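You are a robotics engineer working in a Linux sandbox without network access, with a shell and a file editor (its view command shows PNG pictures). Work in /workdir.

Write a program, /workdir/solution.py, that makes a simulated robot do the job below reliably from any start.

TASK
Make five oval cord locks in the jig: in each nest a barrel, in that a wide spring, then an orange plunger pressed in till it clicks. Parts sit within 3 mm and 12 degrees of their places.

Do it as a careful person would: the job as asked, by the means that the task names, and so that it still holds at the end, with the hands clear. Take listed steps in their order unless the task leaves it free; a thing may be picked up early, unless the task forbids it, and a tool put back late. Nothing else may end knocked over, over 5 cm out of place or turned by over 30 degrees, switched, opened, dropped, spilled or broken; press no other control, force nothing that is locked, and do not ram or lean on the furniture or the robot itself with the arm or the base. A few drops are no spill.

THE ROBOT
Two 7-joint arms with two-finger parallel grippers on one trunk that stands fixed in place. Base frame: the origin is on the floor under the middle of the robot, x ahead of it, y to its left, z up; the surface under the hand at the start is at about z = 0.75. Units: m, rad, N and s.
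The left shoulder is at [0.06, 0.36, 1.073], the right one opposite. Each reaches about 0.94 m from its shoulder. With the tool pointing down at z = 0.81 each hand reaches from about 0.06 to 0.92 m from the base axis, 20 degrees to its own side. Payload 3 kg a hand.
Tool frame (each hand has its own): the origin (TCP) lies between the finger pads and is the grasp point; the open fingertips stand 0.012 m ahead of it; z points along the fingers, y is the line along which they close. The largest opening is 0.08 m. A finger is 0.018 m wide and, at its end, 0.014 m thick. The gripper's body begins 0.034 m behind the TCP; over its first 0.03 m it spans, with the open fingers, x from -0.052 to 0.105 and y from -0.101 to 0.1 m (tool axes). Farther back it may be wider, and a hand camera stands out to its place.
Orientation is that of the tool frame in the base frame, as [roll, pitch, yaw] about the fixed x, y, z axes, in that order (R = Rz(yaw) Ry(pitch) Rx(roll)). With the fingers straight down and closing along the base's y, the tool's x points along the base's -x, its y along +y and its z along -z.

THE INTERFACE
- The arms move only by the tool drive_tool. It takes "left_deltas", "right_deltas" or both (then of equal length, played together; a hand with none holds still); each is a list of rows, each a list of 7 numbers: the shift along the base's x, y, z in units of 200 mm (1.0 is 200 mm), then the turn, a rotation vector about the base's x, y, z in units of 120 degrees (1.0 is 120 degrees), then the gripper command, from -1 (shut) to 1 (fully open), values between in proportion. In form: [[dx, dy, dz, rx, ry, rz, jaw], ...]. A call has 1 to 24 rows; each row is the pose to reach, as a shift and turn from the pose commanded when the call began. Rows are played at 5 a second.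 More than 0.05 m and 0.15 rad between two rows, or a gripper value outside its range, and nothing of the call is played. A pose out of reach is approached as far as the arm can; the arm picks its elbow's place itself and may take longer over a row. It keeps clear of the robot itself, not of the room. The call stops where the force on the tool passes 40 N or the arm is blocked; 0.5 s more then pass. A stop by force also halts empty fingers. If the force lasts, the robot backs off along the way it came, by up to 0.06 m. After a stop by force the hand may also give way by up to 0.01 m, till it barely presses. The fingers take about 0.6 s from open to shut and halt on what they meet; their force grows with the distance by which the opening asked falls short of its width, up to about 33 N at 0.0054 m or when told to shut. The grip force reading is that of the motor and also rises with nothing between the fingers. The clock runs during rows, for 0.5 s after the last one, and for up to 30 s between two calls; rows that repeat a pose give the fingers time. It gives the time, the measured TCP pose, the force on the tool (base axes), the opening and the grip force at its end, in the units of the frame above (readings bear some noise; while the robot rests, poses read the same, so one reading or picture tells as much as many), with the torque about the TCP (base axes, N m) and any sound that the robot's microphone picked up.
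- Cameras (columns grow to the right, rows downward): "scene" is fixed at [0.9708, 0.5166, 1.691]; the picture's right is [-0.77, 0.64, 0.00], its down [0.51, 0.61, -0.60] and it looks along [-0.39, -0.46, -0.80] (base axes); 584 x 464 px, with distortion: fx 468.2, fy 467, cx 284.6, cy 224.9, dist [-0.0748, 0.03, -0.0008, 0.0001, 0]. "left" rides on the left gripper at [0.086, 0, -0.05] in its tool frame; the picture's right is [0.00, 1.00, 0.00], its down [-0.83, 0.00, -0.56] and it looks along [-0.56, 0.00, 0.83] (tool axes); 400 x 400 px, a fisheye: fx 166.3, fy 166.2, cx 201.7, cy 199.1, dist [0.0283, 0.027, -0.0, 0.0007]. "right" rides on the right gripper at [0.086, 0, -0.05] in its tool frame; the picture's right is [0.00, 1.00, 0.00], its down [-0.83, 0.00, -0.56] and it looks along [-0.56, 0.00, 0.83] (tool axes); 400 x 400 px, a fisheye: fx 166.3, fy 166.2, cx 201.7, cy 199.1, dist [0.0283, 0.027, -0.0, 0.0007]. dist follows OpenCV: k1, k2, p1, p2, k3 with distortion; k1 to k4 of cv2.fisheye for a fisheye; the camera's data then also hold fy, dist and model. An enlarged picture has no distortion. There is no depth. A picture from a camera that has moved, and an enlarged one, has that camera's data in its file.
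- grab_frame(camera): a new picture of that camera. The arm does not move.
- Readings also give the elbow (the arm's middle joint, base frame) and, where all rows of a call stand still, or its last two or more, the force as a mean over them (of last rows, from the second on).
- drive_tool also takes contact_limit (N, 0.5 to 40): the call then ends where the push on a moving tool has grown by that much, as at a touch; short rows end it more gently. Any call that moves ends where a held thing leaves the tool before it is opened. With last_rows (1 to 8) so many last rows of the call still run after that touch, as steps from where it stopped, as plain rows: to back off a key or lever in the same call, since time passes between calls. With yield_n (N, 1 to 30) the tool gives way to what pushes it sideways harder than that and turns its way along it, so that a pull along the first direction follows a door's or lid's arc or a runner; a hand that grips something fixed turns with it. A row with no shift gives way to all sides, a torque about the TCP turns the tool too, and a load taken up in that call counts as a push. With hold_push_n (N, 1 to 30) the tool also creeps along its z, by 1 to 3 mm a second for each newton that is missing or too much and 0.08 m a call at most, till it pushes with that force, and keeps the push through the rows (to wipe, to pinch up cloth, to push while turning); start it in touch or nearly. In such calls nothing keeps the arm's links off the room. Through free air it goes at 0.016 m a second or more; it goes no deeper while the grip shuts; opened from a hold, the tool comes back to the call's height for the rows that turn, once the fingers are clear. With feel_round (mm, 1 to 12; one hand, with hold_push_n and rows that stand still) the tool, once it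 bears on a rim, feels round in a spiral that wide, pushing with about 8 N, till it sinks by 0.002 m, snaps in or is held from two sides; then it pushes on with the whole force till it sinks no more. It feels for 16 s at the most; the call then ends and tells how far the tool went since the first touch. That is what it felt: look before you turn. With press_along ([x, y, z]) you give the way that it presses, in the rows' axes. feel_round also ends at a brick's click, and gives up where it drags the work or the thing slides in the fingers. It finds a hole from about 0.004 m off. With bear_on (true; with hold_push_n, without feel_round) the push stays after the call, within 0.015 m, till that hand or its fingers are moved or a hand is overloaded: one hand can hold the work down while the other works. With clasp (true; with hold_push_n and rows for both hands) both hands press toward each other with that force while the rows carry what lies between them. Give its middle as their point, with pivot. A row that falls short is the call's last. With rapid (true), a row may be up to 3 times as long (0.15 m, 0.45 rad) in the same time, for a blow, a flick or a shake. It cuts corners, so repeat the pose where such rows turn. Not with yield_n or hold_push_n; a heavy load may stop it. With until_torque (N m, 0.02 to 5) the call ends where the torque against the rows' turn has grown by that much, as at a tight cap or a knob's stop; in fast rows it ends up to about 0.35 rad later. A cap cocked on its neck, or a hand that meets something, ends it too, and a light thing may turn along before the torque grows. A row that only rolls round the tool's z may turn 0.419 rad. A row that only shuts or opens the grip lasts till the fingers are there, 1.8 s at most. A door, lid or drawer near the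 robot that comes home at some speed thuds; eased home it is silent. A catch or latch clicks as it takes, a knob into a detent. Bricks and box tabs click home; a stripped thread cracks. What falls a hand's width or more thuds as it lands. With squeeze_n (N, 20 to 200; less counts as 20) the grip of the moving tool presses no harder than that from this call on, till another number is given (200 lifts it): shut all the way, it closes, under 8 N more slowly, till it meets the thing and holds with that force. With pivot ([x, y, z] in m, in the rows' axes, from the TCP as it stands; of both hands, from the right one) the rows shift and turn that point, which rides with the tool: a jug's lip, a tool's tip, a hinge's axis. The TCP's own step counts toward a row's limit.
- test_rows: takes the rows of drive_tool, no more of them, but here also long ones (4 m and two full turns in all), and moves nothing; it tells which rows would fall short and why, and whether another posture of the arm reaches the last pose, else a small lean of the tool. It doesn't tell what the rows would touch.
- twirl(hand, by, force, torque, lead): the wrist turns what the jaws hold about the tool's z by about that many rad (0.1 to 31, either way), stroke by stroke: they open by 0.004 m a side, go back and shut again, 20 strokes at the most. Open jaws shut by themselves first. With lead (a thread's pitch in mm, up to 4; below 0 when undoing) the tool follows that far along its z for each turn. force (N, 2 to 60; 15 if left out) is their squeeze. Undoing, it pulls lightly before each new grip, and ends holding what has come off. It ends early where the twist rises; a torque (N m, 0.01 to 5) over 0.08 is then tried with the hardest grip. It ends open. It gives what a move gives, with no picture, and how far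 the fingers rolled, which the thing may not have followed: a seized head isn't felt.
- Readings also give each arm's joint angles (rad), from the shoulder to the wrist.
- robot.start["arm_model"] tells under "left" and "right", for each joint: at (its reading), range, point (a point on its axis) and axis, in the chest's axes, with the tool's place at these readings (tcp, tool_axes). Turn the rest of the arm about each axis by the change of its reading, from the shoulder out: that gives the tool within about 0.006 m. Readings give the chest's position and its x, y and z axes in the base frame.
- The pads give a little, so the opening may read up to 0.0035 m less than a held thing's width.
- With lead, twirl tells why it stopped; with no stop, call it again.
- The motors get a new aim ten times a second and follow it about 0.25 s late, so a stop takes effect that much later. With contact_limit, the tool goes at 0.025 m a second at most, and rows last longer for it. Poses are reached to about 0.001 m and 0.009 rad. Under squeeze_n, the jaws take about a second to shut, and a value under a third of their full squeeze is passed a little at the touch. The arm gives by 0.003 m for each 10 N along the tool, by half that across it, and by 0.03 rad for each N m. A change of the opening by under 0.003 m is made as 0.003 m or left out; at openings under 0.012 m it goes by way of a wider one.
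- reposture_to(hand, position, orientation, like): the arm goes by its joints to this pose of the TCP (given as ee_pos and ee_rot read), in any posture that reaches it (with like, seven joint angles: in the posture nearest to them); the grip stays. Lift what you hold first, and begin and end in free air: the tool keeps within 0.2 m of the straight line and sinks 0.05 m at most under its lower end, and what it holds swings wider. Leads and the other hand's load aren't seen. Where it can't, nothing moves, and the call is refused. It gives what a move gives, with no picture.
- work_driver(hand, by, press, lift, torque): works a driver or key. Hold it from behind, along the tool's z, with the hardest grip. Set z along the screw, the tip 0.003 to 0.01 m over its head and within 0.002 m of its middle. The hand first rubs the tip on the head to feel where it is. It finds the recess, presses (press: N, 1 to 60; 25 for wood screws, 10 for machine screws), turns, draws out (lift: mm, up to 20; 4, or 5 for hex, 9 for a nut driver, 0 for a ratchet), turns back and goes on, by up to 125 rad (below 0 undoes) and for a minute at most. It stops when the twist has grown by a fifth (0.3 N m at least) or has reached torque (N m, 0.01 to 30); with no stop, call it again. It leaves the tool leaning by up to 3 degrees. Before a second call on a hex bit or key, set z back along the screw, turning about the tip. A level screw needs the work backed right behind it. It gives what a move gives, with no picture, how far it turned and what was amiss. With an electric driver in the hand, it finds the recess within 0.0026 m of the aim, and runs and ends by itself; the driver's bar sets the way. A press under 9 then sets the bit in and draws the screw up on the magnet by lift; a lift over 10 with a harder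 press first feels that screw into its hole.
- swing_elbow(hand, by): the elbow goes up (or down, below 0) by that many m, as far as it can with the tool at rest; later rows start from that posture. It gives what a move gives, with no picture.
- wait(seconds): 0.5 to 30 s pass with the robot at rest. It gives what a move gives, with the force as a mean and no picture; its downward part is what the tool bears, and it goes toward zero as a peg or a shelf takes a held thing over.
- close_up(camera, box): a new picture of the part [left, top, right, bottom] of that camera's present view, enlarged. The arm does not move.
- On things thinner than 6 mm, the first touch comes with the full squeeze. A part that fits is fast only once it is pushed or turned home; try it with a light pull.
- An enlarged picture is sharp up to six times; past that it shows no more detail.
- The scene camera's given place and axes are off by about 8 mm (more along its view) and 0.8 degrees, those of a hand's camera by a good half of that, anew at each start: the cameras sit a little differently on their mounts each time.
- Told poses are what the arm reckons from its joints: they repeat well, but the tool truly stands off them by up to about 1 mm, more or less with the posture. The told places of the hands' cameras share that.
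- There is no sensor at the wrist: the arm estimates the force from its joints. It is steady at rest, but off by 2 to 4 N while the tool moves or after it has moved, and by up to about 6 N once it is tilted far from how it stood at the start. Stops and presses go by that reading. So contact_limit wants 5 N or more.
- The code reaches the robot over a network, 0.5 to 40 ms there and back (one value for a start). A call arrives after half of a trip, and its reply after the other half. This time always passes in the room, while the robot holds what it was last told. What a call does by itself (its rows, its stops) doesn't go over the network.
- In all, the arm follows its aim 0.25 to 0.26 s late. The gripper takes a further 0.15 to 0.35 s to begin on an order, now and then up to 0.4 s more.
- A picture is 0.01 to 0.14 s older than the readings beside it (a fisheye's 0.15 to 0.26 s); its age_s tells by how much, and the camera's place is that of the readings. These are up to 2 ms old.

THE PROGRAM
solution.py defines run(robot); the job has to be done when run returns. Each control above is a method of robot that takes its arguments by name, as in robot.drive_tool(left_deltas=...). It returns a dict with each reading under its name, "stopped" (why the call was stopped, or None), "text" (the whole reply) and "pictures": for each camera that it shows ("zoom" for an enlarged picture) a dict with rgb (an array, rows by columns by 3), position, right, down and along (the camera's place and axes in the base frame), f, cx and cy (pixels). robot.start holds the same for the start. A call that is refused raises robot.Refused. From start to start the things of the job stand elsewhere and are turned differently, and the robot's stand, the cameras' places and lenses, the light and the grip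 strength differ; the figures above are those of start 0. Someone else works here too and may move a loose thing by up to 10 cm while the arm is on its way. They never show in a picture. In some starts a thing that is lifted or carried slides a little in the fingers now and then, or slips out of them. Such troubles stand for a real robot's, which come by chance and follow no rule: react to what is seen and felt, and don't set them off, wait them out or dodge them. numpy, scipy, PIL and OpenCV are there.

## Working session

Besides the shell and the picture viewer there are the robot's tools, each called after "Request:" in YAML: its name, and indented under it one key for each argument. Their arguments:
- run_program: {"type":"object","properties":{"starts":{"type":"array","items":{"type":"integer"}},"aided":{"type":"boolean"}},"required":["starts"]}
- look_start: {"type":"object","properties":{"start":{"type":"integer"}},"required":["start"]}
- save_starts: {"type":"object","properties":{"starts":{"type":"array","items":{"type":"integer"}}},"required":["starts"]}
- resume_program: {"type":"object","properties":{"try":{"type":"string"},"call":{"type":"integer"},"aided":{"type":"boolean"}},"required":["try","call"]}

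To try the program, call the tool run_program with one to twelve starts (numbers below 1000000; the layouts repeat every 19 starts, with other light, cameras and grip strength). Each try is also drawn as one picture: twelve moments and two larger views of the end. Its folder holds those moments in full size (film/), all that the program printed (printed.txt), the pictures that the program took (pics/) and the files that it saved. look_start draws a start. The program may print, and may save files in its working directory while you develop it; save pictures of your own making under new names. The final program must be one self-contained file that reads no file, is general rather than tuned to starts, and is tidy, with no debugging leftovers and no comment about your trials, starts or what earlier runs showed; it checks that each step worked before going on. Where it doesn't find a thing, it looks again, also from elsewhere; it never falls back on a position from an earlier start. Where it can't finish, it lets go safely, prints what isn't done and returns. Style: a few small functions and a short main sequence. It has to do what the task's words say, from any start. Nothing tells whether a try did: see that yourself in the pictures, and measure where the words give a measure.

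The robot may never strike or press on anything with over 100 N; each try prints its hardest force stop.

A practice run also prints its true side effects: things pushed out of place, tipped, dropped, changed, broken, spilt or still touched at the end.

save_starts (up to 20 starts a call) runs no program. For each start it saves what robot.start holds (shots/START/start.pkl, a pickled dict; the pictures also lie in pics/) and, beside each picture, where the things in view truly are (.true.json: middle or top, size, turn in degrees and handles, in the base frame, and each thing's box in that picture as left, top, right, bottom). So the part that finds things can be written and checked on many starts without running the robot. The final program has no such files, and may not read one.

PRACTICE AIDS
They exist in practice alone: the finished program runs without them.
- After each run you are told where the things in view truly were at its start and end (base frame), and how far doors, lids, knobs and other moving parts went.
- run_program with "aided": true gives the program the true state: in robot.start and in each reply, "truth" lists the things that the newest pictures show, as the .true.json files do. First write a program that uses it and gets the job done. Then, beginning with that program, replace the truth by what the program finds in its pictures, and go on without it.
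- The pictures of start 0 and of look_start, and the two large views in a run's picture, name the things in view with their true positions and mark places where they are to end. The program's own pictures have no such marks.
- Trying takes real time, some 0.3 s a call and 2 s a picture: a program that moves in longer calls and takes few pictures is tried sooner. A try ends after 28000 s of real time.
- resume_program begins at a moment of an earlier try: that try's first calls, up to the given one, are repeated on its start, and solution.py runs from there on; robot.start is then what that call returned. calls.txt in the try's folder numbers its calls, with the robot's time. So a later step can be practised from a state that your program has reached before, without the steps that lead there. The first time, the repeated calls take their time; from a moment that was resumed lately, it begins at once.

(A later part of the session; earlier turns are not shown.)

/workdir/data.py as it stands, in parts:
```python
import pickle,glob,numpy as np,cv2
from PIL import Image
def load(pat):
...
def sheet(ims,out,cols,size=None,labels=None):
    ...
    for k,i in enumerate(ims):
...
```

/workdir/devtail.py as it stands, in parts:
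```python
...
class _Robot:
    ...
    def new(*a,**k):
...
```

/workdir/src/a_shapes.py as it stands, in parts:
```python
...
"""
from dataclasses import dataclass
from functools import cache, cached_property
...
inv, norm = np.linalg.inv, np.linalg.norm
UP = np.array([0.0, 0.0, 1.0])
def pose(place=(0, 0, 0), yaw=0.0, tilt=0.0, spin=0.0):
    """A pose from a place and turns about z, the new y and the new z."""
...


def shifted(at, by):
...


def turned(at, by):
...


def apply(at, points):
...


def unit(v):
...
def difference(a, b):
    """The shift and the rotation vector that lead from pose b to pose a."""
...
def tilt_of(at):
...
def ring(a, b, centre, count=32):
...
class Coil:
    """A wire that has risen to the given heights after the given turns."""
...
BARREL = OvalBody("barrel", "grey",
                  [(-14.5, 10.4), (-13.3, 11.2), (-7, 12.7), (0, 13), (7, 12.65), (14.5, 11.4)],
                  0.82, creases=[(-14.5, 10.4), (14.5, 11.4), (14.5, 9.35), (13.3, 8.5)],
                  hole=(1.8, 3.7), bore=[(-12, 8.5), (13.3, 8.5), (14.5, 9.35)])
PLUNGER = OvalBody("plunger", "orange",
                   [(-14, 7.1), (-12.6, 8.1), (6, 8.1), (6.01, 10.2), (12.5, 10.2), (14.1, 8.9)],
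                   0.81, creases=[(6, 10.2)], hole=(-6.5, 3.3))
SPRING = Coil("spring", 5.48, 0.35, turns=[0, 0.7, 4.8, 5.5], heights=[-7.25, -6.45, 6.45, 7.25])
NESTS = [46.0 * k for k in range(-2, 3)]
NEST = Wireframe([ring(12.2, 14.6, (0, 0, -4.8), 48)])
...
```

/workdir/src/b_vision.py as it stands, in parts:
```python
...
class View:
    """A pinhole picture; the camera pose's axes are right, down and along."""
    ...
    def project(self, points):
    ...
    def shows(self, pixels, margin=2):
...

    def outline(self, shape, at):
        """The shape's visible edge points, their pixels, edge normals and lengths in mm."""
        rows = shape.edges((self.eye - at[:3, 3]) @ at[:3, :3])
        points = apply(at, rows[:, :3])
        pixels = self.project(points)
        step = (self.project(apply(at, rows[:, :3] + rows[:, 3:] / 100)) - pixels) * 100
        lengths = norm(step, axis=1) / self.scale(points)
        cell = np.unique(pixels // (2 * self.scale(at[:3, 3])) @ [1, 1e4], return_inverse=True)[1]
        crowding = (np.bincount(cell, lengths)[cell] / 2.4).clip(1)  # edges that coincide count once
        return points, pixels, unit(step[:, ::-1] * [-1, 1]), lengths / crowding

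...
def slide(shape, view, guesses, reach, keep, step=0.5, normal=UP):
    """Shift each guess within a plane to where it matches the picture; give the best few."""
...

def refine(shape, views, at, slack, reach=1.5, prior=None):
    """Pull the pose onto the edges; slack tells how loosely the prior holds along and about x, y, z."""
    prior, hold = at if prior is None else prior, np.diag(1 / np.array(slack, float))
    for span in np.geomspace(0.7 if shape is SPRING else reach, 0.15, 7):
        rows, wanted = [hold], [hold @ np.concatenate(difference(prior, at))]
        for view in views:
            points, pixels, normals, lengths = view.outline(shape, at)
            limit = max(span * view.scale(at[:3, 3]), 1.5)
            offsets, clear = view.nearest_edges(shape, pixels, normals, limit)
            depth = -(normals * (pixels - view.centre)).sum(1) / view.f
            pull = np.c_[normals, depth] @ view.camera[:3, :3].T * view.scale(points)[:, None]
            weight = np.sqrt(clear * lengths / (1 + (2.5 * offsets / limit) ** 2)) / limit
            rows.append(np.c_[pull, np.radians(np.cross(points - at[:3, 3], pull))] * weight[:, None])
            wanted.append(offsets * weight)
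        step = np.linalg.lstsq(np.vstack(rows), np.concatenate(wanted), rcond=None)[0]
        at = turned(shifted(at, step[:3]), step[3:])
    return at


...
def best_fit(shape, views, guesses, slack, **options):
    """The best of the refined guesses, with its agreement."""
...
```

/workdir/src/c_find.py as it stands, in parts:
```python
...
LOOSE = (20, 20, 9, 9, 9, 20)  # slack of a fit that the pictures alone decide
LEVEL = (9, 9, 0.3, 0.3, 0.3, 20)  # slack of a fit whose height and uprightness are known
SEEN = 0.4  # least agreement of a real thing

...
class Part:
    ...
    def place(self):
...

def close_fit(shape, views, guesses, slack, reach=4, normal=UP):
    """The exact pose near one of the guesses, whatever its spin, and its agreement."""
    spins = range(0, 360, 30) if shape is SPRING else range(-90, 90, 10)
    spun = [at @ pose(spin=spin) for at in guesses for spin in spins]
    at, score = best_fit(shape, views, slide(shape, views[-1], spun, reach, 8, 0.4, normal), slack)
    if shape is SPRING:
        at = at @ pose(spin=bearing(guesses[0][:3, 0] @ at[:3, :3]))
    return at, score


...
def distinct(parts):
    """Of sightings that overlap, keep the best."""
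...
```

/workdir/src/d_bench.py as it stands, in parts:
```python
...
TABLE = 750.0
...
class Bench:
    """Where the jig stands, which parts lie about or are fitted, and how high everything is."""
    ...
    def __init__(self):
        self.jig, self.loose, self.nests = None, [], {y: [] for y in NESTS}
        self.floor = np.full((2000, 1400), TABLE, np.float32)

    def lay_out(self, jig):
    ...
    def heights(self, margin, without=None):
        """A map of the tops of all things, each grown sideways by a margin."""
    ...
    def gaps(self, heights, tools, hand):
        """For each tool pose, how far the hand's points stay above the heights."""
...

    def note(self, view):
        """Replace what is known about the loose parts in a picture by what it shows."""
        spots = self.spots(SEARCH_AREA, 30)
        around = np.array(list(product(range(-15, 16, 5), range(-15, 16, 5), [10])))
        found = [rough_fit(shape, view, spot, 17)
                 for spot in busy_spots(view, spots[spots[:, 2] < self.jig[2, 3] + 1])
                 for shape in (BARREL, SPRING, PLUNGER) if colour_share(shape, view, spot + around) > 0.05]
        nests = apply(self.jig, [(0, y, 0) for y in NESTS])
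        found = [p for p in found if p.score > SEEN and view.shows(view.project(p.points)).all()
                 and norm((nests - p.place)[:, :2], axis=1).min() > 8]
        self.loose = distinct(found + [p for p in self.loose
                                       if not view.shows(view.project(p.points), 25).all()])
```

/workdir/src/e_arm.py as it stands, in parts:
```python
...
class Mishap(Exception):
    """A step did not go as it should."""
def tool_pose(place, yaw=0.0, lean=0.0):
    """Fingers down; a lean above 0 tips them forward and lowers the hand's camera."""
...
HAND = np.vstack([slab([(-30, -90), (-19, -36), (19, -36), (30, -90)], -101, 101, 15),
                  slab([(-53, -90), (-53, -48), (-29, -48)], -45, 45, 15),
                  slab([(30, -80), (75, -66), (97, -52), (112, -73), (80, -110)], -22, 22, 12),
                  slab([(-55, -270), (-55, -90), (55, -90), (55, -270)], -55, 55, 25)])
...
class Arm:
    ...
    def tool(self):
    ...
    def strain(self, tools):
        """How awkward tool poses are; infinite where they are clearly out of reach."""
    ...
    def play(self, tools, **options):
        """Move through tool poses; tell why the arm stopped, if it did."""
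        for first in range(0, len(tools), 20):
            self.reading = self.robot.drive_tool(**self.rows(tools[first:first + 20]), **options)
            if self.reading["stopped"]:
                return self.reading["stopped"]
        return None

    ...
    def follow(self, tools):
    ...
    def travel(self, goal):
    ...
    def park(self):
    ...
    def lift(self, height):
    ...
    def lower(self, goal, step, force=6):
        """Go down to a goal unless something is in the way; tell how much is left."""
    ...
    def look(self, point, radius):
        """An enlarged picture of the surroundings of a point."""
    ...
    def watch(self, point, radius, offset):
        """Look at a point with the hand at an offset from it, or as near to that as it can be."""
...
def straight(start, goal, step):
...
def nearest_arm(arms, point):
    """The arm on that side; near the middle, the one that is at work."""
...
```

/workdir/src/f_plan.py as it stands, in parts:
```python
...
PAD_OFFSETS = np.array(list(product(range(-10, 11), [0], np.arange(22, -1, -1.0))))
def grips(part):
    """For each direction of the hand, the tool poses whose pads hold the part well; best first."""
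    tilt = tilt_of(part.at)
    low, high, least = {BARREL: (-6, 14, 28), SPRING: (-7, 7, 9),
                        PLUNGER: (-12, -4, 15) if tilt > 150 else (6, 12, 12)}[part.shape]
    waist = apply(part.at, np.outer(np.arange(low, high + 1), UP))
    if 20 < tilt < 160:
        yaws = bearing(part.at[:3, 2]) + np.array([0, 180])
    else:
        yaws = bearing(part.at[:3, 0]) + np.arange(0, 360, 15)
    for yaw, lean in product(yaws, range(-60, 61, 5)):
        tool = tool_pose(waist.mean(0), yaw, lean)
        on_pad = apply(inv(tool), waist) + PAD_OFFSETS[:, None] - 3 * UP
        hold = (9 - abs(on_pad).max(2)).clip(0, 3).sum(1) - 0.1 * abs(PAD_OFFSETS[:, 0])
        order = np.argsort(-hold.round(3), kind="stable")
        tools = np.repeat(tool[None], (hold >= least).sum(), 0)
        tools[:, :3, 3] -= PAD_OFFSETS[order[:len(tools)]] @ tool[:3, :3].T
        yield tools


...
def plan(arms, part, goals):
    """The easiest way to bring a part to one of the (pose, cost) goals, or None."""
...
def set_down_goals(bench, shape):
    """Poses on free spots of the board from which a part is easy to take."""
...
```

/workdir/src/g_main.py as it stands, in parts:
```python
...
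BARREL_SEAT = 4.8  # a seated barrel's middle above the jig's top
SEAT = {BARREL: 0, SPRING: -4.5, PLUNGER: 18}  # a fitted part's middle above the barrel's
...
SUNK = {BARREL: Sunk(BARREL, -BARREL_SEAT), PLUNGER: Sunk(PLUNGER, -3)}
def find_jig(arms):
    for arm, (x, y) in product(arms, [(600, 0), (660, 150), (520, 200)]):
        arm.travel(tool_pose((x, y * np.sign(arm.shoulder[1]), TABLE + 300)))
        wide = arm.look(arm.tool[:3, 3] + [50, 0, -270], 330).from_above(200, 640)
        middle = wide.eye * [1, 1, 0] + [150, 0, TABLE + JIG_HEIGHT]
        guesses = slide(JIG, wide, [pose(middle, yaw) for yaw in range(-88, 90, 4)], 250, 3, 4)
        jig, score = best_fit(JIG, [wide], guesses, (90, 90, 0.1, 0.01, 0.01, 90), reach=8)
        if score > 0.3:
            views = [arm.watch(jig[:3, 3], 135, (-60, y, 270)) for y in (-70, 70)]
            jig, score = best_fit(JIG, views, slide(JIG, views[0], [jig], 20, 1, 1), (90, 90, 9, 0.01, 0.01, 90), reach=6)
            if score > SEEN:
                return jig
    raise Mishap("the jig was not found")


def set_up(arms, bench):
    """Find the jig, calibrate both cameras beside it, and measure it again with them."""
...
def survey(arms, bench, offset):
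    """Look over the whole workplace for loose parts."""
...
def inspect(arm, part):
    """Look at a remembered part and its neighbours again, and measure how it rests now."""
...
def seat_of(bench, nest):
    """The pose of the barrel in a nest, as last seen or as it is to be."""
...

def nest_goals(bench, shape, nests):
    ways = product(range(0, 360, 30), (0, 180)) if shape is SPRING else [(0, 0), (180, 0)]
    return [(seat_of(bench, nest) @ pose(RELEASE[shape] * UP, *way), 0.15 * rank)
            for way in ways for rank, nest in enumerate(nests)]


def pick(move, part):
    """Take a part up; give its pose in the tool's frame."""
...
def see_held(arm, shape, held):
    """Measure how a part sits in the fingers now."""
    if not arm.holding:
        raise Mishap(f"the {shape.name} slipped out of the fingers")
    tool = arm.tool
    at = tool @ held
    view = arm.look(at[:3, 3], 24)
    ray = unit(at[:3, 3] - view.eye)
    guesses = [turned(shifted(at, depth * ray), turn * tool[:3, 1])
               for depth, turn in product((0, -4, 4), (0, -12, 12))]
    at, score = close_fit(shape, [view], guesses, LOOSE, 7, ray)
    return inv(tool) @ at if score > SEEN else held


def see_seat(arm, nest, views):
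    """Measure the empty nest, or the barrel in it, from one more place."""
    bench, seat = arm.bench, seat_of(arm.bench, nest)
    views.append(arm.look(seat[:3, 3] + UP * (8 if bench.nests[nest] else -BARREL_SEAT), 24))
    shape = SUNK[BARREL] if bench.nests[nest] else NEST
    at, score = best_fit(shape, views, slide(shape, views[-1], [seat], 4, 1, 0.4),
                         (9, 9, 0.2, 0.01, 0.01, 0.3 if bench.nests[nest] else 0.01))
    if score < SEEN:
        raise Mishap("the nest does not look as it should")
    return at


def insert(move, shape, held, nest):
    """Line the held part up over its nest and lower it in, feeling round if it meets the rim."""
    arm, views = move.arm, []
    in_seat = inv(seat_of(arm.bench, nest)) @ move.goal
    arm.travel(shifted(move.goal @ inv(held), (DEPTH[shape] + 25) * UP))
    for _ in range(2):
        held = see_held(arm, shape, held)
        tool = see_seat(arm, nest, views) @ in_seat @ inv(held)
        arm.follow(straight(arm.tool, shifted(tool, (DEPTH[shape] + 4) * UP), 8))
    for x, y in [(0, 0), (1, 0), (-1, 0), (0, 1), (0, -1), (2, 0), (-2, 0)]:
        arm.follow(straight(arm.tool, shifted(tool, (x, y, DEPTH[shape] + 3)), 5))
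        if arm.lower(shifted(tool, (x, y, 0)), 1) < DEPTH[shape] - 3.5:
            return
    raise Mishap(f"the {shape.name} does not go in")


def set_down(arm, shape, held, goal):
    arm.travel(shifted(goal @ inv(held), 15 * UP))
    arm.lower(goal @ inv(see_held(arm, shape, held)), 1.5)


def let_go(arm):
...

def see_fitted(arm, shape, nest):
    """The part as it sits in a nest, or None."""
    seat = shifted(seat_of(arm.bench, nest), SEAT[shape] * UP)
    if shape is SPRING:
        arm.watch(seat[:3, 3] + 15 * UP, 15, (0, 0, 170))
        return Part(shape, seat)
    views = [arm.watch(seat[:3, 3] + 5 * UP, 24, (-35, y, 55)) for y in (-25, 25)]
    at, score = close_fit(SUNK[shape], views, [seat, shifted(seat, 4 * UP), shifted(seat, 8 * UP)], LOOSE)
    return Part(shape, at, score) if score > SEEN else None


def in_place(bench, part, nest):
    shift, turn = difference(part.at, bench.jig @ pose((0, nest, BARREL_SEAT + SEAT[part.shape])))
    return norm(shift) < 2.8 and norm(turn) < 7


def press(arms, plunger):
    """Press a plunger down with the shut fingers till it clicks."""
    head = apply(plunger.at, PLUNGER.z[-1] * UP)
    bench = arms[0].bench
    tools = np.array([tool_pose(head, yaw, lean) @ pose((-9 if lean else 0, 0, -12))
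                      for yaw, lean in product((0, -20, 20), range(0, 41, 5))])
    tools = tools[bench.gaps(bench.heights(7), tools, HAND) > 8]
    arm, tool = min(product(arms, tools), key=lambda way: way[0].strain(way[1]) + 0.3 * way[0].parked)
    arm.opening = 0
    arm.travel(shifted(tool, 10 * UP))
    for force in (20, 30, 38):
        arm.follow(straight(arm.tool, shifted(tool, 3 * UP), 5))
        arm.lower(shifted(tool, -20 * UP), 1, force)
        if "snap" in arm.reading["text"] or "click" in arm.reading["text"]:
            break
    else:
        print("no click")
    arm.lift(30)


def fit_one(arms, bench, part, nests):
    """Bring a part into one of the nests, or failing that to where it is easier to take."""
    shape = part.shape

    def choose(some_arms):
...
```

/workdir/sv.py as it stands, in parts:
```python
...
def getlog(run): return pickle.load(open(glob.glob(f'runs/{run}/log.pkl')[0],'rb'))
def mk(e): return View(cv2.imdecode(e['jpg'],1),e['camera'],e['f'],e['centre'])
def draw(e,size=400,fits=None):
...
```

View /workdir/pics/a.png

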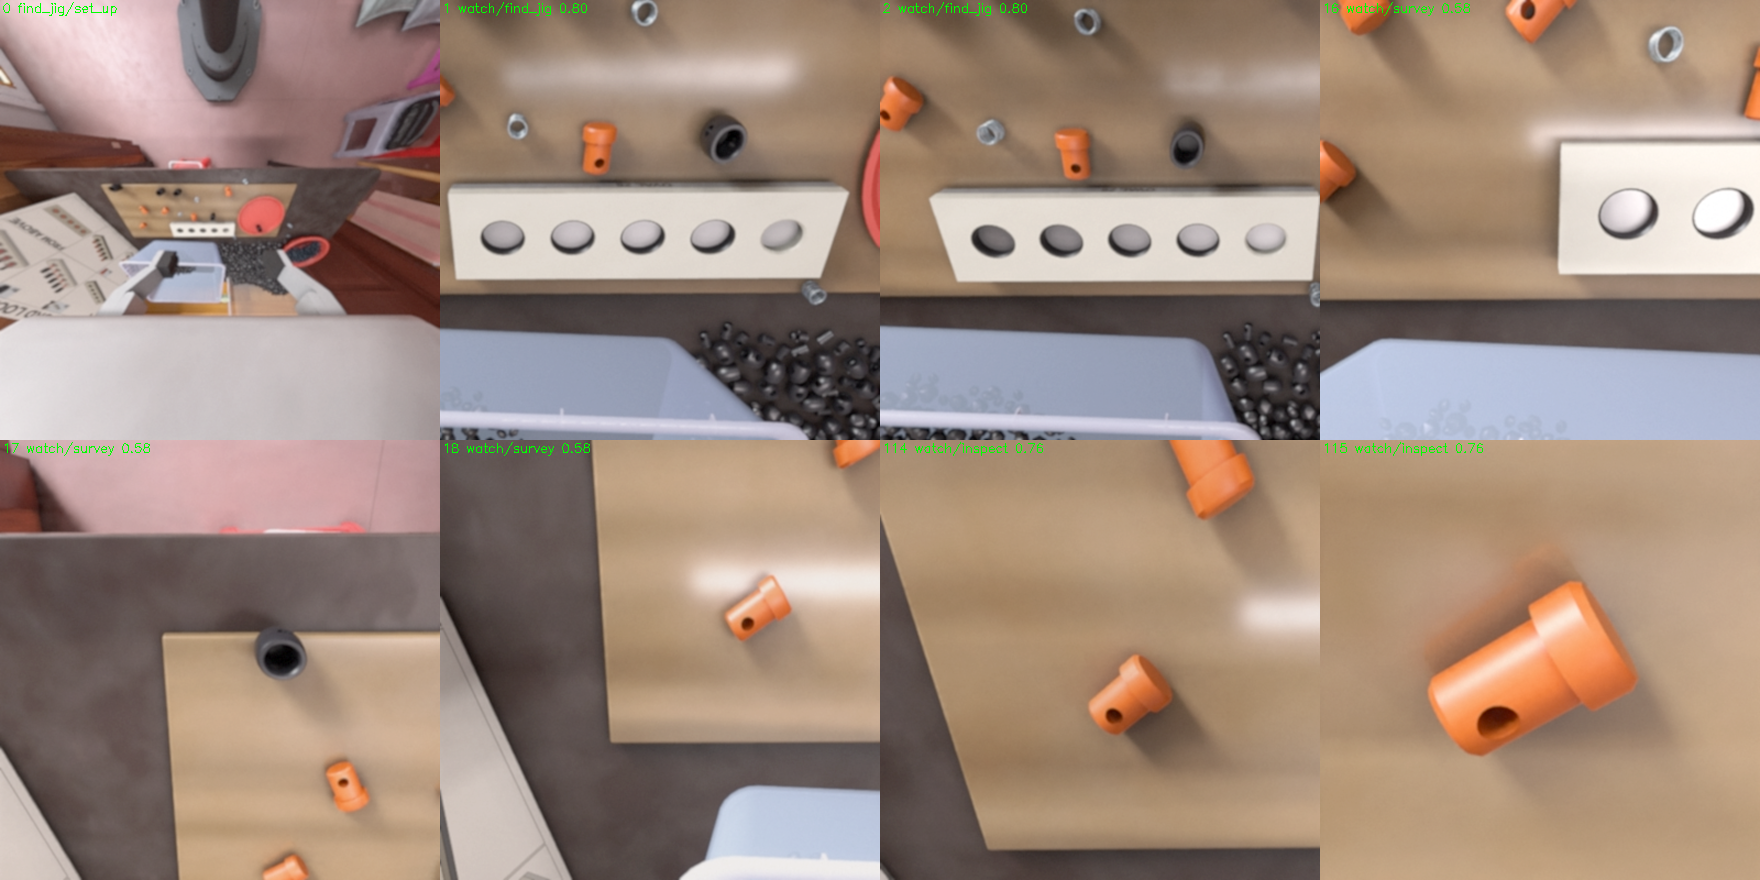

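View /workdir/runs/008_start2/film.png

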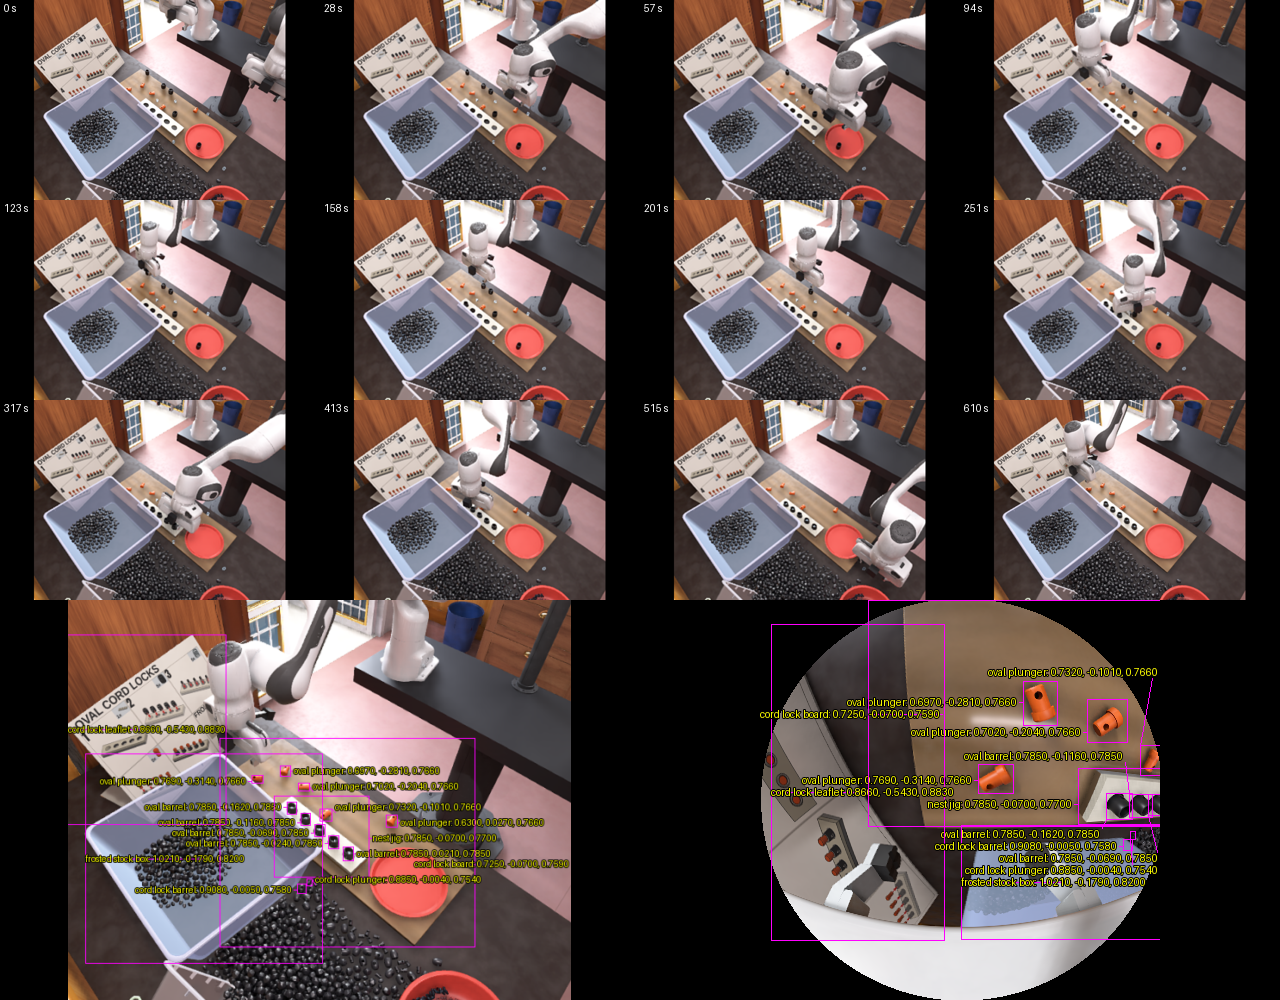

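```bash
cd /workdir && cat > p2.py <<'EOF'
from sv import *
import time
L=getlog('008_start2')
WIRE=Coil("spring", 5.48, 0.35, turns=[0, 0.7, 4.8, 5.5], heights=[-7.25, -6.45, 6.45, 7.25])
import sv; sv.WIRE=WIRE
ims=[];lab=[]
for i0 in (72,81,90,99,108):
    held=inv(L[i0]['tool'])@L[i0]['fits'][-1][1]; held[1,3]=0
    for i in (i0,i0+1,i0+3):
        e=L[i];view=mk(e);tool=e['tool'];at=tool@held
        ray=unit(at[:3,3]-view.eye)
        t=time.time()
        guesses=[turned(shifted(at,d*ray),turn*tool[:3,1])@pose(spin=s) for d,turn,s in product((0,-4,4),(0,-8,8,-16,16),range(0,360,30))]
        g=slide(WIRE,view,guesses,7,10,0.15,ray)
        a,s=best_fit(WIRE,[view],g,LOOSE,reach=.5)
        T=min([t for t in e['truth'] if t['name']=='wide spring'],key=lambda t:norm(np.array(t['centre'])*1e3-a[:3,3]))
        print(i,'%.2f'%s,(inv(tool)@a)[:3,3],a[:3,3]-np.array(T['centre'])*1e3,'%.1f'%tilt_of(a),T['tilt'],'%.1fs'%(time.time()-t))
        ims.append(draw(e,340,[('WIRE',a,s)]));lab.append('%d %.2f'%(i,s))
sheet(ims,'pics/a.png',5,labels=lab)
EOF
python p2.py
```

```text
72 0.60 [-2.26 -0.07 15.45] [ 1.41  3.07 -0.83] 2.3 0 1.0s
73 0.62 [ 0.63 -0.17 13.37] [-0.5   0.16 -0.31] 1.7 2 0.9s
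75 0.61 [-1.99  0.01 15.83] [ 2.39  0.69 -1.66] 0.7 2 0.9s
81 0.55 [-7.12 -0.03 14.78] [ 0.51  1.86 -1.61] 2.5 0 0.8s
82 0.59 [-7.7  -0.02 14.23] [ 2.02  1.11 -0.25] 3.5 4 0.8s
84 0.62 [-8.54 -0.02 15.77] [ 3.18  1.3  -2.09] 3.2 4 0.8s
90 0.68 [ 9.44  0.12 13.91] [ 0.66  1.31 -0.46] 1.1 1 1.0s
91 0.64 [ 5.01 -0.11 17.57] [ 7.04 -0.72 -1.8 ] 1.4 1 1.0s
93 0.67 [ 5.26  0.09 17.34] [ 5.68 -0.23 -1.92] 1.2 1 0.9s
99 0.67 [ 5.3 -0.  13.5] [ 2.49  1.57 -0.41] 1.6 0 0.8s
100 0.65 [ 6.99  0.07 12.45] [ 0.54  0.34 -0.51] 0.5 1 1.0s
102 0.65 [ 6.9   0.05 12.5 ] [ 0.89  0.46 -1.06] 2.2 3 1.1s
108 0.71 [ 4.41 -0.2  14.24] [ 2.34  1.58 -0.38] 1.5 0 0.8s
109 0.66 [ 5.65  0.28 13.65] [ 0.73  1.36 -1.25] 0.9 1 0.9s
111 0.64 [ 1.85 -0.03 16.84] [ 5.22 -1.81 -2.24] 1.3 0 0.9s
```

View /workdir/pics/a.png

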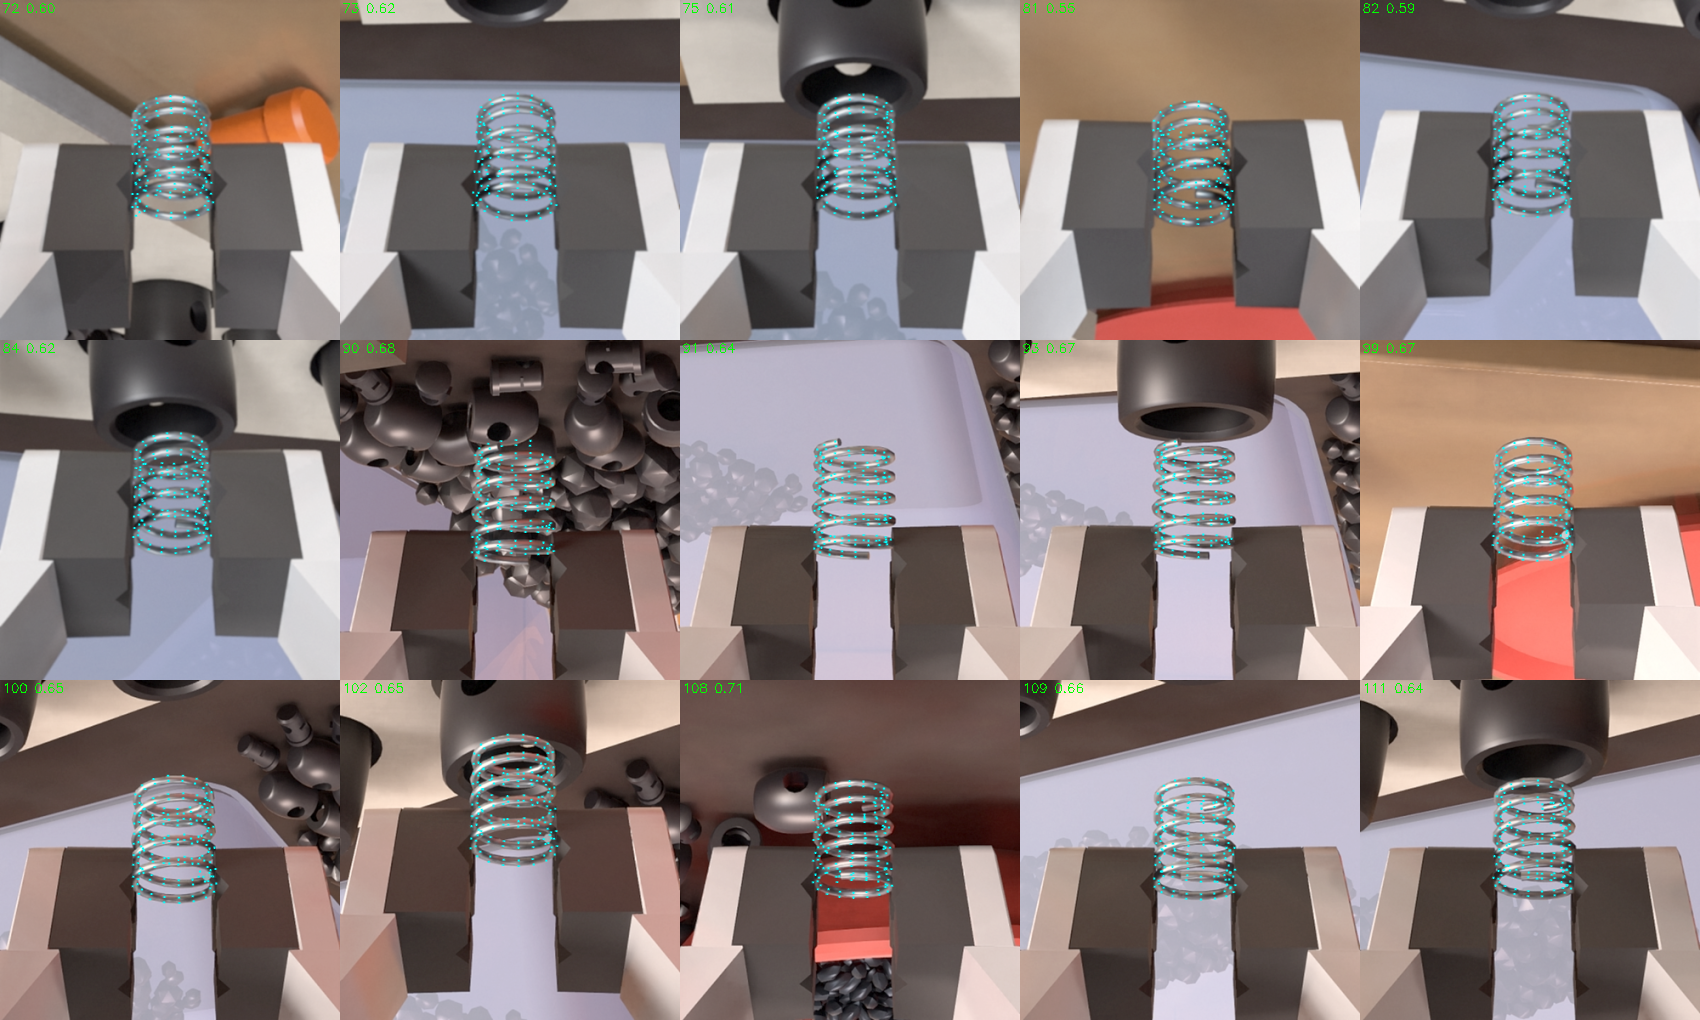

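```bash
cd /workdir && python sv.py 008_start2 "[77,86,95,104,113,74,76,92,27,28]" 5 340 x
```

```text
(no output)
```

View /workdir/pics/a.png

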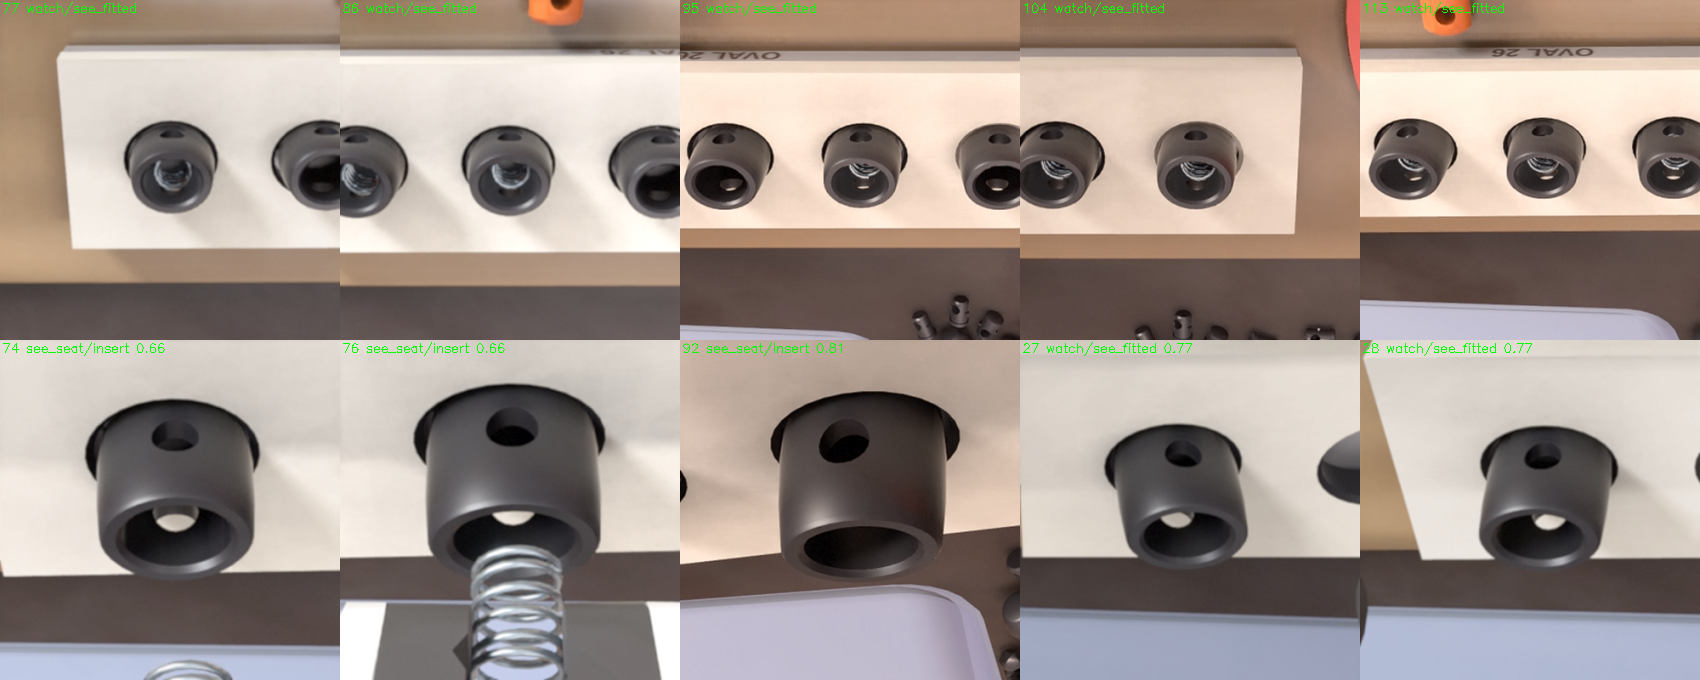

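```bash
cd /workdir && cat > p3.py <<'EOF'
from sv import *
L=getlog('008_start2')
B=[L[i]['fits'][-1][1] for i in (28,38,48,58,68)]
order={77:[0],86:[0,1],95:[0,1,3],104:[0,1,3,4],113:[0,1,2,3,4]}
def through(view,points):
    mask=np.zeros(view.blue.shape,np.uint8)
    cv2.fillConvexPoly(mask,np.int32(np.rint(view.project(points))),1)
    return View(np.where(mask[...,None],view.rgb,np.median(view.rgb[mask>0],0)),view.camera,view.f,view.centre)
for i,full in order.items():
    v=mk(L[i])
    for k,b in enumerate(B):
        if not v.shows(v.project(Part(BARREL,b).points)).all(): continue
        sh=SUNK[BARREL]
        b,sc=best_fit(sh,[v],slide(sh,v,[b],4,1,.4),(9,9,.2,.01,.01,.3))
        w=through(v,apply(b,ring(6.7,8.2,(0,0,13.5))[:,:3]))
        at,s=close_fit(SPRING,[w],[shifted(b,-4.5*UP)],(2,2,.2,1,1,20),2)
        print(i,k,k in full,'%.2f'%sc,'%.2f'%s,at[:3,3]-b[:3,3])
EOF
python p3.py
```

```text
77 0 True 0.62 0.44 [ 1.07  0.32 -4.5 ]
86 1 True 0.62 0.48 [-0.32  0.33 -4.5 ]
95 2 False 0.78 0.15 [ 2.95 -0.88 -4.49]
95 3 True 0.66 0.37 [-0.91  1.   -4.5 ]
104 4 True 0.71 0.41 [-0.83  0.5  -4.5 ]
113 1 True 0.71 0.34 [-0.31  0.14 -4.5 ]
113 2 True 0.70 0.36 [ 0.8 -0.8 -4.5]
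```

```bash
cd /workdir && python - <<'EOF'
import re
def sub(f,a,b):
    s=open(f).read(); assert s.count(a)==1,(f,a,s.count(a)); open(f,'w').write(s.replace(a,b))
A,B,C,D,E,F,G=['src/'+n for n in ('a_shapes.py','b_vision.py','c_find.py','d_bench.py','e_arm.py','f_plan.py','g_main.py')]
sub(A,'from dataclasses','from copy import copy\nfrom dataclasses')
sub(A,'''6.45, 7.25])

''','''6.45, 7.25])
HELD_SPRING = copy(SPRING)  # near enough to be fitted by its edges, on any background
LAYERS = (BARREL, SPRING, PLUNGER)

''')
sub(B,'''    def outline(self''','''    def through(self, rim):
        """The picture with all but what lies within a rim blanked out."""
        mask = cv2.fillConvexPoly(np.zeros(self.blue.shape), np.int32(self.project(rim) + 0.5), 1) > 0
        rgb = np.where(mask[..., None], self.rgb, np.median(self.rgb[mask], 0))
        return View(rgb, self.camera, self.f, self.centre)

    def outline(self''')
sub(B,'''def refine(shape, views, at, slack, reach=1.5, prior=None):
    """Pull the pose onto the edges; slack tells how loosely the prior holds along and about x, y, z."""
    prior, hold = at if prior is None else prior, np.diag(1 / np.array(slack, float))
''','''def refine(shape, views, at, slack, reach=1.5, axes=np.eye(4)):
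    """Pull a guess onto the edges; slack tells how freely it may move along and about the axes."""
    prior, hold = at, np.kron(np.eye(2), axes[:3, :3].T) / np.c_[list(slack)]
''')
sub(C,'''LEVEL = (9, 9, 0.3, 0.3, 0.3, 20)  # slack of a fit whose height and uprightness are known
''','')
sub(C,'''def close_fit(shape, views, guesses, slack, reach=4, normal=UP):''','''def close_fit(shape, views, guesses, slack, reach=4, axes=np.eye(4)):''')
sub(C,'''    spins = range(0, 360, 30) if shape is SPRING else range(-90, 90, 10)
    spun = [at @ pose(spin=spin) for at in guesses for spin in spins]
    at, score = best_fit(shape, views, slide(shape, views[-1], spun, reach, 8, 0.4, normal), slack)
    if shape is SPRING:
''','''    coil = isinstance(shape, Coil)
    spins, step = (range(0, 360, 30), 0.15) if coil else (range(-90, 90, 10), 0.4)
    spun = [at @ pose(spin=spin) for at in guesses for spin in spins]
    spun = slide(shape, views[-1], spun, reach, 8, step, axes[:3, 2])
    at, score = best_fit(shape, views, spun, slack, reach=3.7 * step, axes=axes)
    if coil:
''')
sub(D,'''        self.floor = np.full((2000, 1400), TABLE, np.float32)
''','''        self.clicked, self.floor = set(), np.full((2000, 1400), TABLE, np.float32)
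''')
sub(D,'''    def note(self, view):''','''    def nest_at(self, point, within=14):
        return next((y for y in NESTS if norm((apply(self.jig, (0, y, 0)) - point)[:2]) < within), None)

    def waiting_for(self, shape):
        return [nest for nest, parts in self.nests.items() if len(parts) == LAYERS.index(shape)]

    def note(self, view):''')
sub(D,'''        nests = apply(self.jig, [(0, y, 0) for y in NESTS])
        found = [p for p in found if p.score > SEEN and view.shows(view.project(p.points)).all()
                 and norm((nests - p.place)[:, :2], axis=1).min() > 8]
''','''        found = [p for p in found if p.score > SEEN and view.shows(view.project(p.points)).all()
                 and self.nest_at(p.place) in (None, *self.waiting_for(p.shape))]
''')
sub(E,'''            if self.reading["stopped"]:
                return''','''            if "snap" in self.reading["text"] or "click" in self.reading["text"]:
                self.bench.clicked.add(self.bench.nest_at(self.tool[:3, 3], 23))
            if self.reading["stopped"]:
                return''')
sub(F,'''np.array([0, 180])''','''np.arange(0, 360, 180 if part.shape is SPRING else 90)''')
sub(F,'''        on_pad = apply(inv(tool), waist) + PAD_OFFSETS[:, None] - 3 * UP
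        hold = (9 - abs(on_pad).max(2))''','''        tool = tool @ pose(apply(inv(tool), part.place) * [0, 1, 0])
        on_pad = apply(inv(tool), waist) * [1, 0, 1] + PAD_OFFSETS[:, None] - 3 * UP
        hold = (9 - abs(on_pad).max(2))''')
sub(G,'''    ray = unit(at[:3, 3] - view.eye)
    guesses = [turned(shifted(at, depth * ray), turn * tool[:3, 1])
               for depth, turn in product((0, -4, 4), (0, -12, 12))]
    at, score = close_fit(shape, [view], guesses, LOOSE, 7, ray)
''','''    shape, depths, slack = (HELD_SPRING, [0], (9, 9, 0.1, 9, 9, 20)) if shape is SPRING else (shape, (0, -4, 4), LOOSE)
    guesses = [turned(shifted(at, depth * view.camera[:3, 2]), turn * tool[:3, 1])
               for depth, turn in product(depths, (0, -10, 10))]
    at, score = close_fit(shape, [view], guesses, slack, 7, view.camera)
''')
s=open(G).read()
i=s.index('def see_fitted')
s=s[:i]+'''def see_fitted(arm, shape, nest):
    """The part as it sits in a nest, if it is there and in its place."""
    bench, seat = arm.bench, seat_of(arm.bench, nest)
    at = shifted(seat, SEAT[shape] * UP)
    if shape is SPRING:
        view = arm.watch(seat[:3, 3] + 15 * UP, 15, (0, 0, 170))
        mouth = apply(fit_seat(bench, nest, [view]), ring(6.7, 8.2, 13.5 * UP)[:, :3])
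        at, score = close_fit(shape, [view.through(mouth)], [at], (2, 2, 0.2, 1, 1, 20), 2)
        return Part(shape, at, score) if score > 0.25 else None
    views = [arm.watch(at[:3, 3] + 5 * UP, 24, (-35, y, 55)) for y in (-25, 25)]
    at, score = close_fit(SUNK[shape], views, [shifted(at, z * UP) for z in (0, 4, 8)], LOOSE)
    shift, turn = difference(at, bench.jig @ pose((0, nest, BARREL_SEAT + SEAT[shape])))
    return Part(shape, at, score) if score > SEEN and norm(shift) < 2.8 and norm(turn) < 7 else None


def press(arms, nest):
    """Press the plunger in a nest down with the shut fingers till it clicks."""
    bench = arms[0].bench
    head = apply(bench.nests[nest][-1].at, PLUNGER.z[-1] * UP)
    tools = np.array([tool_pose(head, yaw, lean) @ pose((-9 if lean else 0, 0, -12))
                      for yaw, lean in product((0, -20, 20), range(0, 41, 5))])
    tools = tools[bench.gaps(bench.heights(7), tools, HAND) > 8]
    arm, tool = min(product(arms, tools), key=lambda way: way[0].strain(way[1]) + 0.3 * way[0].parked)
    arm.opening = 0
    arm.travel(shifted(tool, 10 * UP))
    for force in (20, 30, 38):
        if nest not in bench.clicked:
            arm.follow(straight(arm.tool, shifted(tool, 3 * UP), 5))
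            arm.lower(shifted(tool, -20 * UP), 1, force)
    arm.lift(30)
    if nest not in bench.clicked:
        raise Mishap("a plunger did not click")


def bring(arms, part):
    """Bring a part into a nest, or failing that to where it is easier to take."""
    bench, shape = arms[0].bench, part.shape
    part = inspect(nearest_arm(arms, part.place), part)
    move = plan(arms, part, nest_goals(bench, shape)) or plan(arms, part, set_down_goals(bench, shape))
    if move is None:
        raise Mishap(f"no grip on the {shape.name} is free")
    arm, nest, held = move.arm, bench.nest_at(move.goal[:3, 3]), None
    try:
        held = see_held(arm, shape, pick(move, part))
        if nest is None:
            set_down(arm, shape, held, move.goal)
        else:
            insert(move, shape, held, nest)
    except Mishap:
        if held is not None and arm.holding:
            set_down(arm, shape, held, part.at)
        raise
    finally:
        let_go(arm)
    if nest is not None and not confirm(arm, shape, nest):
        raise Mishap(f"the {shape.name} does not sit in its place")


def confirm(arm, shape, nest):
    """Count a part as fitted if it is seen in its place."""
    bench, part = arm.bench, see_fitted(arm, shape, nest)
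    if part:
        bench.nests[nest].append(part)
        bench.loose = [p for p in bench.loose if bench.nest_at(p.place) != nest]
    return part is not None


def search(arms, bench, count):
    """Look for loose parts afresh, each time from another side, and into the waiting nests."""
    survey(arms, bench, (-20 * (count % 3), 25 * (-1) ** count, 170))
    for shape in LAYERS:
        for nest in bench.waiting_for(shape):
            confirm(nearest_arm(arms, seat_of(bench, nest)[:3, 3]), shape, nest)
        if bench.waiting_for(shape):
            return


def next_step(arms, bench, skip):
    """Press a plunger that waits for it, or else fit a part of the lowest layer that lacks one."""
    for nest, parts in bench.nests.items():
        if len(parts) == len(LAYERS) and nest not in bench.clicked:
            return press(arms, nest)
    shape = next(filter(bench.waiting_for, LAYERS))
    parts = distinct(p for p in bench.loose if p.shape is shape)[:len(bench.waiting_for(shape))]
    if not parts:
        raise Mishap(f"no {shape.name} is in sight")
    return bring(arms, sorted(parts, key=lambda p: p.place[1])[skip % len(parts)])


def undone(bench):
    stages = [shape.name for shape in LAYERS] + ["click"]
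    return [f"nest {number} lacks its {stages[len(parts)]}"
            for number, (nest, parts) in enumerate(bench.nests.items(), 1)
            if len(parts) < len(LAYERS) or nest not in bench.clicked]


def assemble(arms, bench):
    mishaps = searched = 0
    for _ in range(70):
        if not undone(bench) or mishaps > 20:
            return
        try:
            if searched < mishaps:
                searched = mishaps
                search(arms, bench, mishaps)
            else:
                next_step(arms, bench, mishaps)
        except Mishap as mishap:
            print(f"Looking again: {mishap}.")
            mishaps += 1


def run(robot):
    bench = Bench()
    arms = right, left = Arm(robot, "right", bench), Arm(robot, "left", bench)
    right.other, left.other = left, right
    try:
        set_up(arms, bench)
        survey(arms, bench, (0, 0, 190))
        assemble(arms, bench)
        for arm in arms:
            arm.park()
    except (Mishap, robot.Refused) as mishap:
        print(f"Stopped: {mishap}.")
    print("Not done: " + ", ".join(undone(bench)) if undone(bench) else "All five cord locks are made.")
'''
open(G,'w').write(s)
sub(G,'''def nest_goals(bench, shape, nests):''','def nest_goals(bench, shape):')
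sub(G,'enumerate(nests)]','enumerate(bench.waiting_for(shape))]')
sub(G,'''def see_seat(arm, nest, views):
    """Measure the empty nest, or the barrel in it, from one more place."""
    bench, seat = arm.bench, seat_of(arm.bench, nest)
    views.append(arm.look(seat[:3, 3] + UP * (8 if bench.nests[nest] else -BARREL_SEAT), 24))
    shape = SUNK[BARREL] if bench.nests[nest] else NEST
    at, score = best_fit(shape, views, slide(shape, views[-1], [seat], 4, 1, 0.4),
                         (9, 9, 0.2, 0.01, 0.01, 0.3 if bench.nests[nest] else 0.01))
''','''def fit_seat(bench, nest, views):
    """Measure the empty nest, or the barrel in it."""
    shape, turn = (SUNK[BARREL], 0.3) if bench.nests[nest] else (NEST, 0.01)
    guesses = slide(shape, views[-1], [seat_of(bench, nest)], 4, 1, 0.4)
    at, score = best_fit(shape, views, guesses, (9, 9, 0.2, 0.01, 0.01, turn))
''')
sub(G,'''        tool = see_seat(arm, nest, views) @ in_seat @ inv(held)
''','''        views.append(arm.look(apply(arm.bench.jig, (0, nest, 0 if shape is BARREL else 13)), 24))
        tool = fit_seat(arm.bench, nest, views) @ in_seat @ inv(held)
''')
sub(G,'''    arm.lower(goal @ inv(see_held(arm, shape, held)), 1.5)
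''','''    arm.lower(goal @ inv(see_held(arm, shape, held)), 1.5)
    arm.bench.loose.append(Part(shape, goal))
''')
sub(G,'if score > 0.3:','if score > 0.2:')
EOF
cat > ed.py <<'EOF'
def sub(f,a,b):
    s=open(f).read(); assert s.count(a)==1,(f,a,s.count(a)); open(f,'w').write(s.replace(a,b))
def func(f,name,new):
    """replace a top-level function"""
    import re
    s=open(f).read(); m=re.search(r'^def %s\(.*?(?=^\S|\Z)'%name,s,re.S|re.M); assert m,name
    open(f,'w').write(s[:m.start()]+(new.strip('\n')+'\n\n\n' if new else '')+s[m.end():])
A,B,C,D,E,F,G=['src/'+n for n in ('a_shapes.py','b_vision.py','c_find.py','d_bench.py','e_arm.py','f_plan.py','g_main.py')]
EOF
./build.sh devtail.py; python - <<'EOF'
import pickle,numpy as np
L=pickle.load(open('/workdir/layouts.pkl','rb'))
for k,T in sorted(L.items()):
    print(k,[(t['name'],t['centre'][:2]) for t in T if 'oval' not in t['name'] and 'spring' not in t['name'] and 'lock barrel' not in t['name'] and 'lock plunger' not in t['name']][:3], [sum(n in t['name'] for t in T) for n in ('oval barrel','spring','oval plunger')])
EOF
ls shots | head -30; ls shots/2
```

```text
1117 lines
0 [] [5, 5, 5]
1 [('cord lock leaflet', [0.776, -0.494])] [5, 5, 5]
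2 [] [5, 5, 5]
3 [] [5, 5, 5]
4 [('cord lock board', [0.625, -0.02])] [5, 5, 5]
5 [('cord lock leaflet', [0.784, -0.544])] [5, 5, 5]
6 [] [5, 5, 5]
7 [] [5, 4, 5]
8 [] [5, 3, 5]
9 [('nest jig', [0.685, -0.02])] [5, 5, 5]
10 [] [5, 5, 5]
11 [] [5, 3, 5]
12 [('cord lock board', [0.725, -0.07])] [5, 5, 5]
13 [('cord lock leaflet', [0.872, -0.492]), ('cord lock board', [0.725, -0.02]), ('nest jig', [0.785, -0.02])] [5, 2, 5]
14 [('cord lock board', [0.675, 0.03])] [5, 5, 5]
15 [('cord lock board', [0.725, -0.07])] [5, 3, 5]
16 [('cord lock leaflet', [0.715, -0.39])] [5, 5, 5]
17 [('cord lock board', [0.675, 0.03])] [5, 5, 5]
18 [] [5, 5, 5]
0
1
10
11
12
13
14
15
16
17
18
2
3
4
5
6
7
8
9
pics
start.pkl
```

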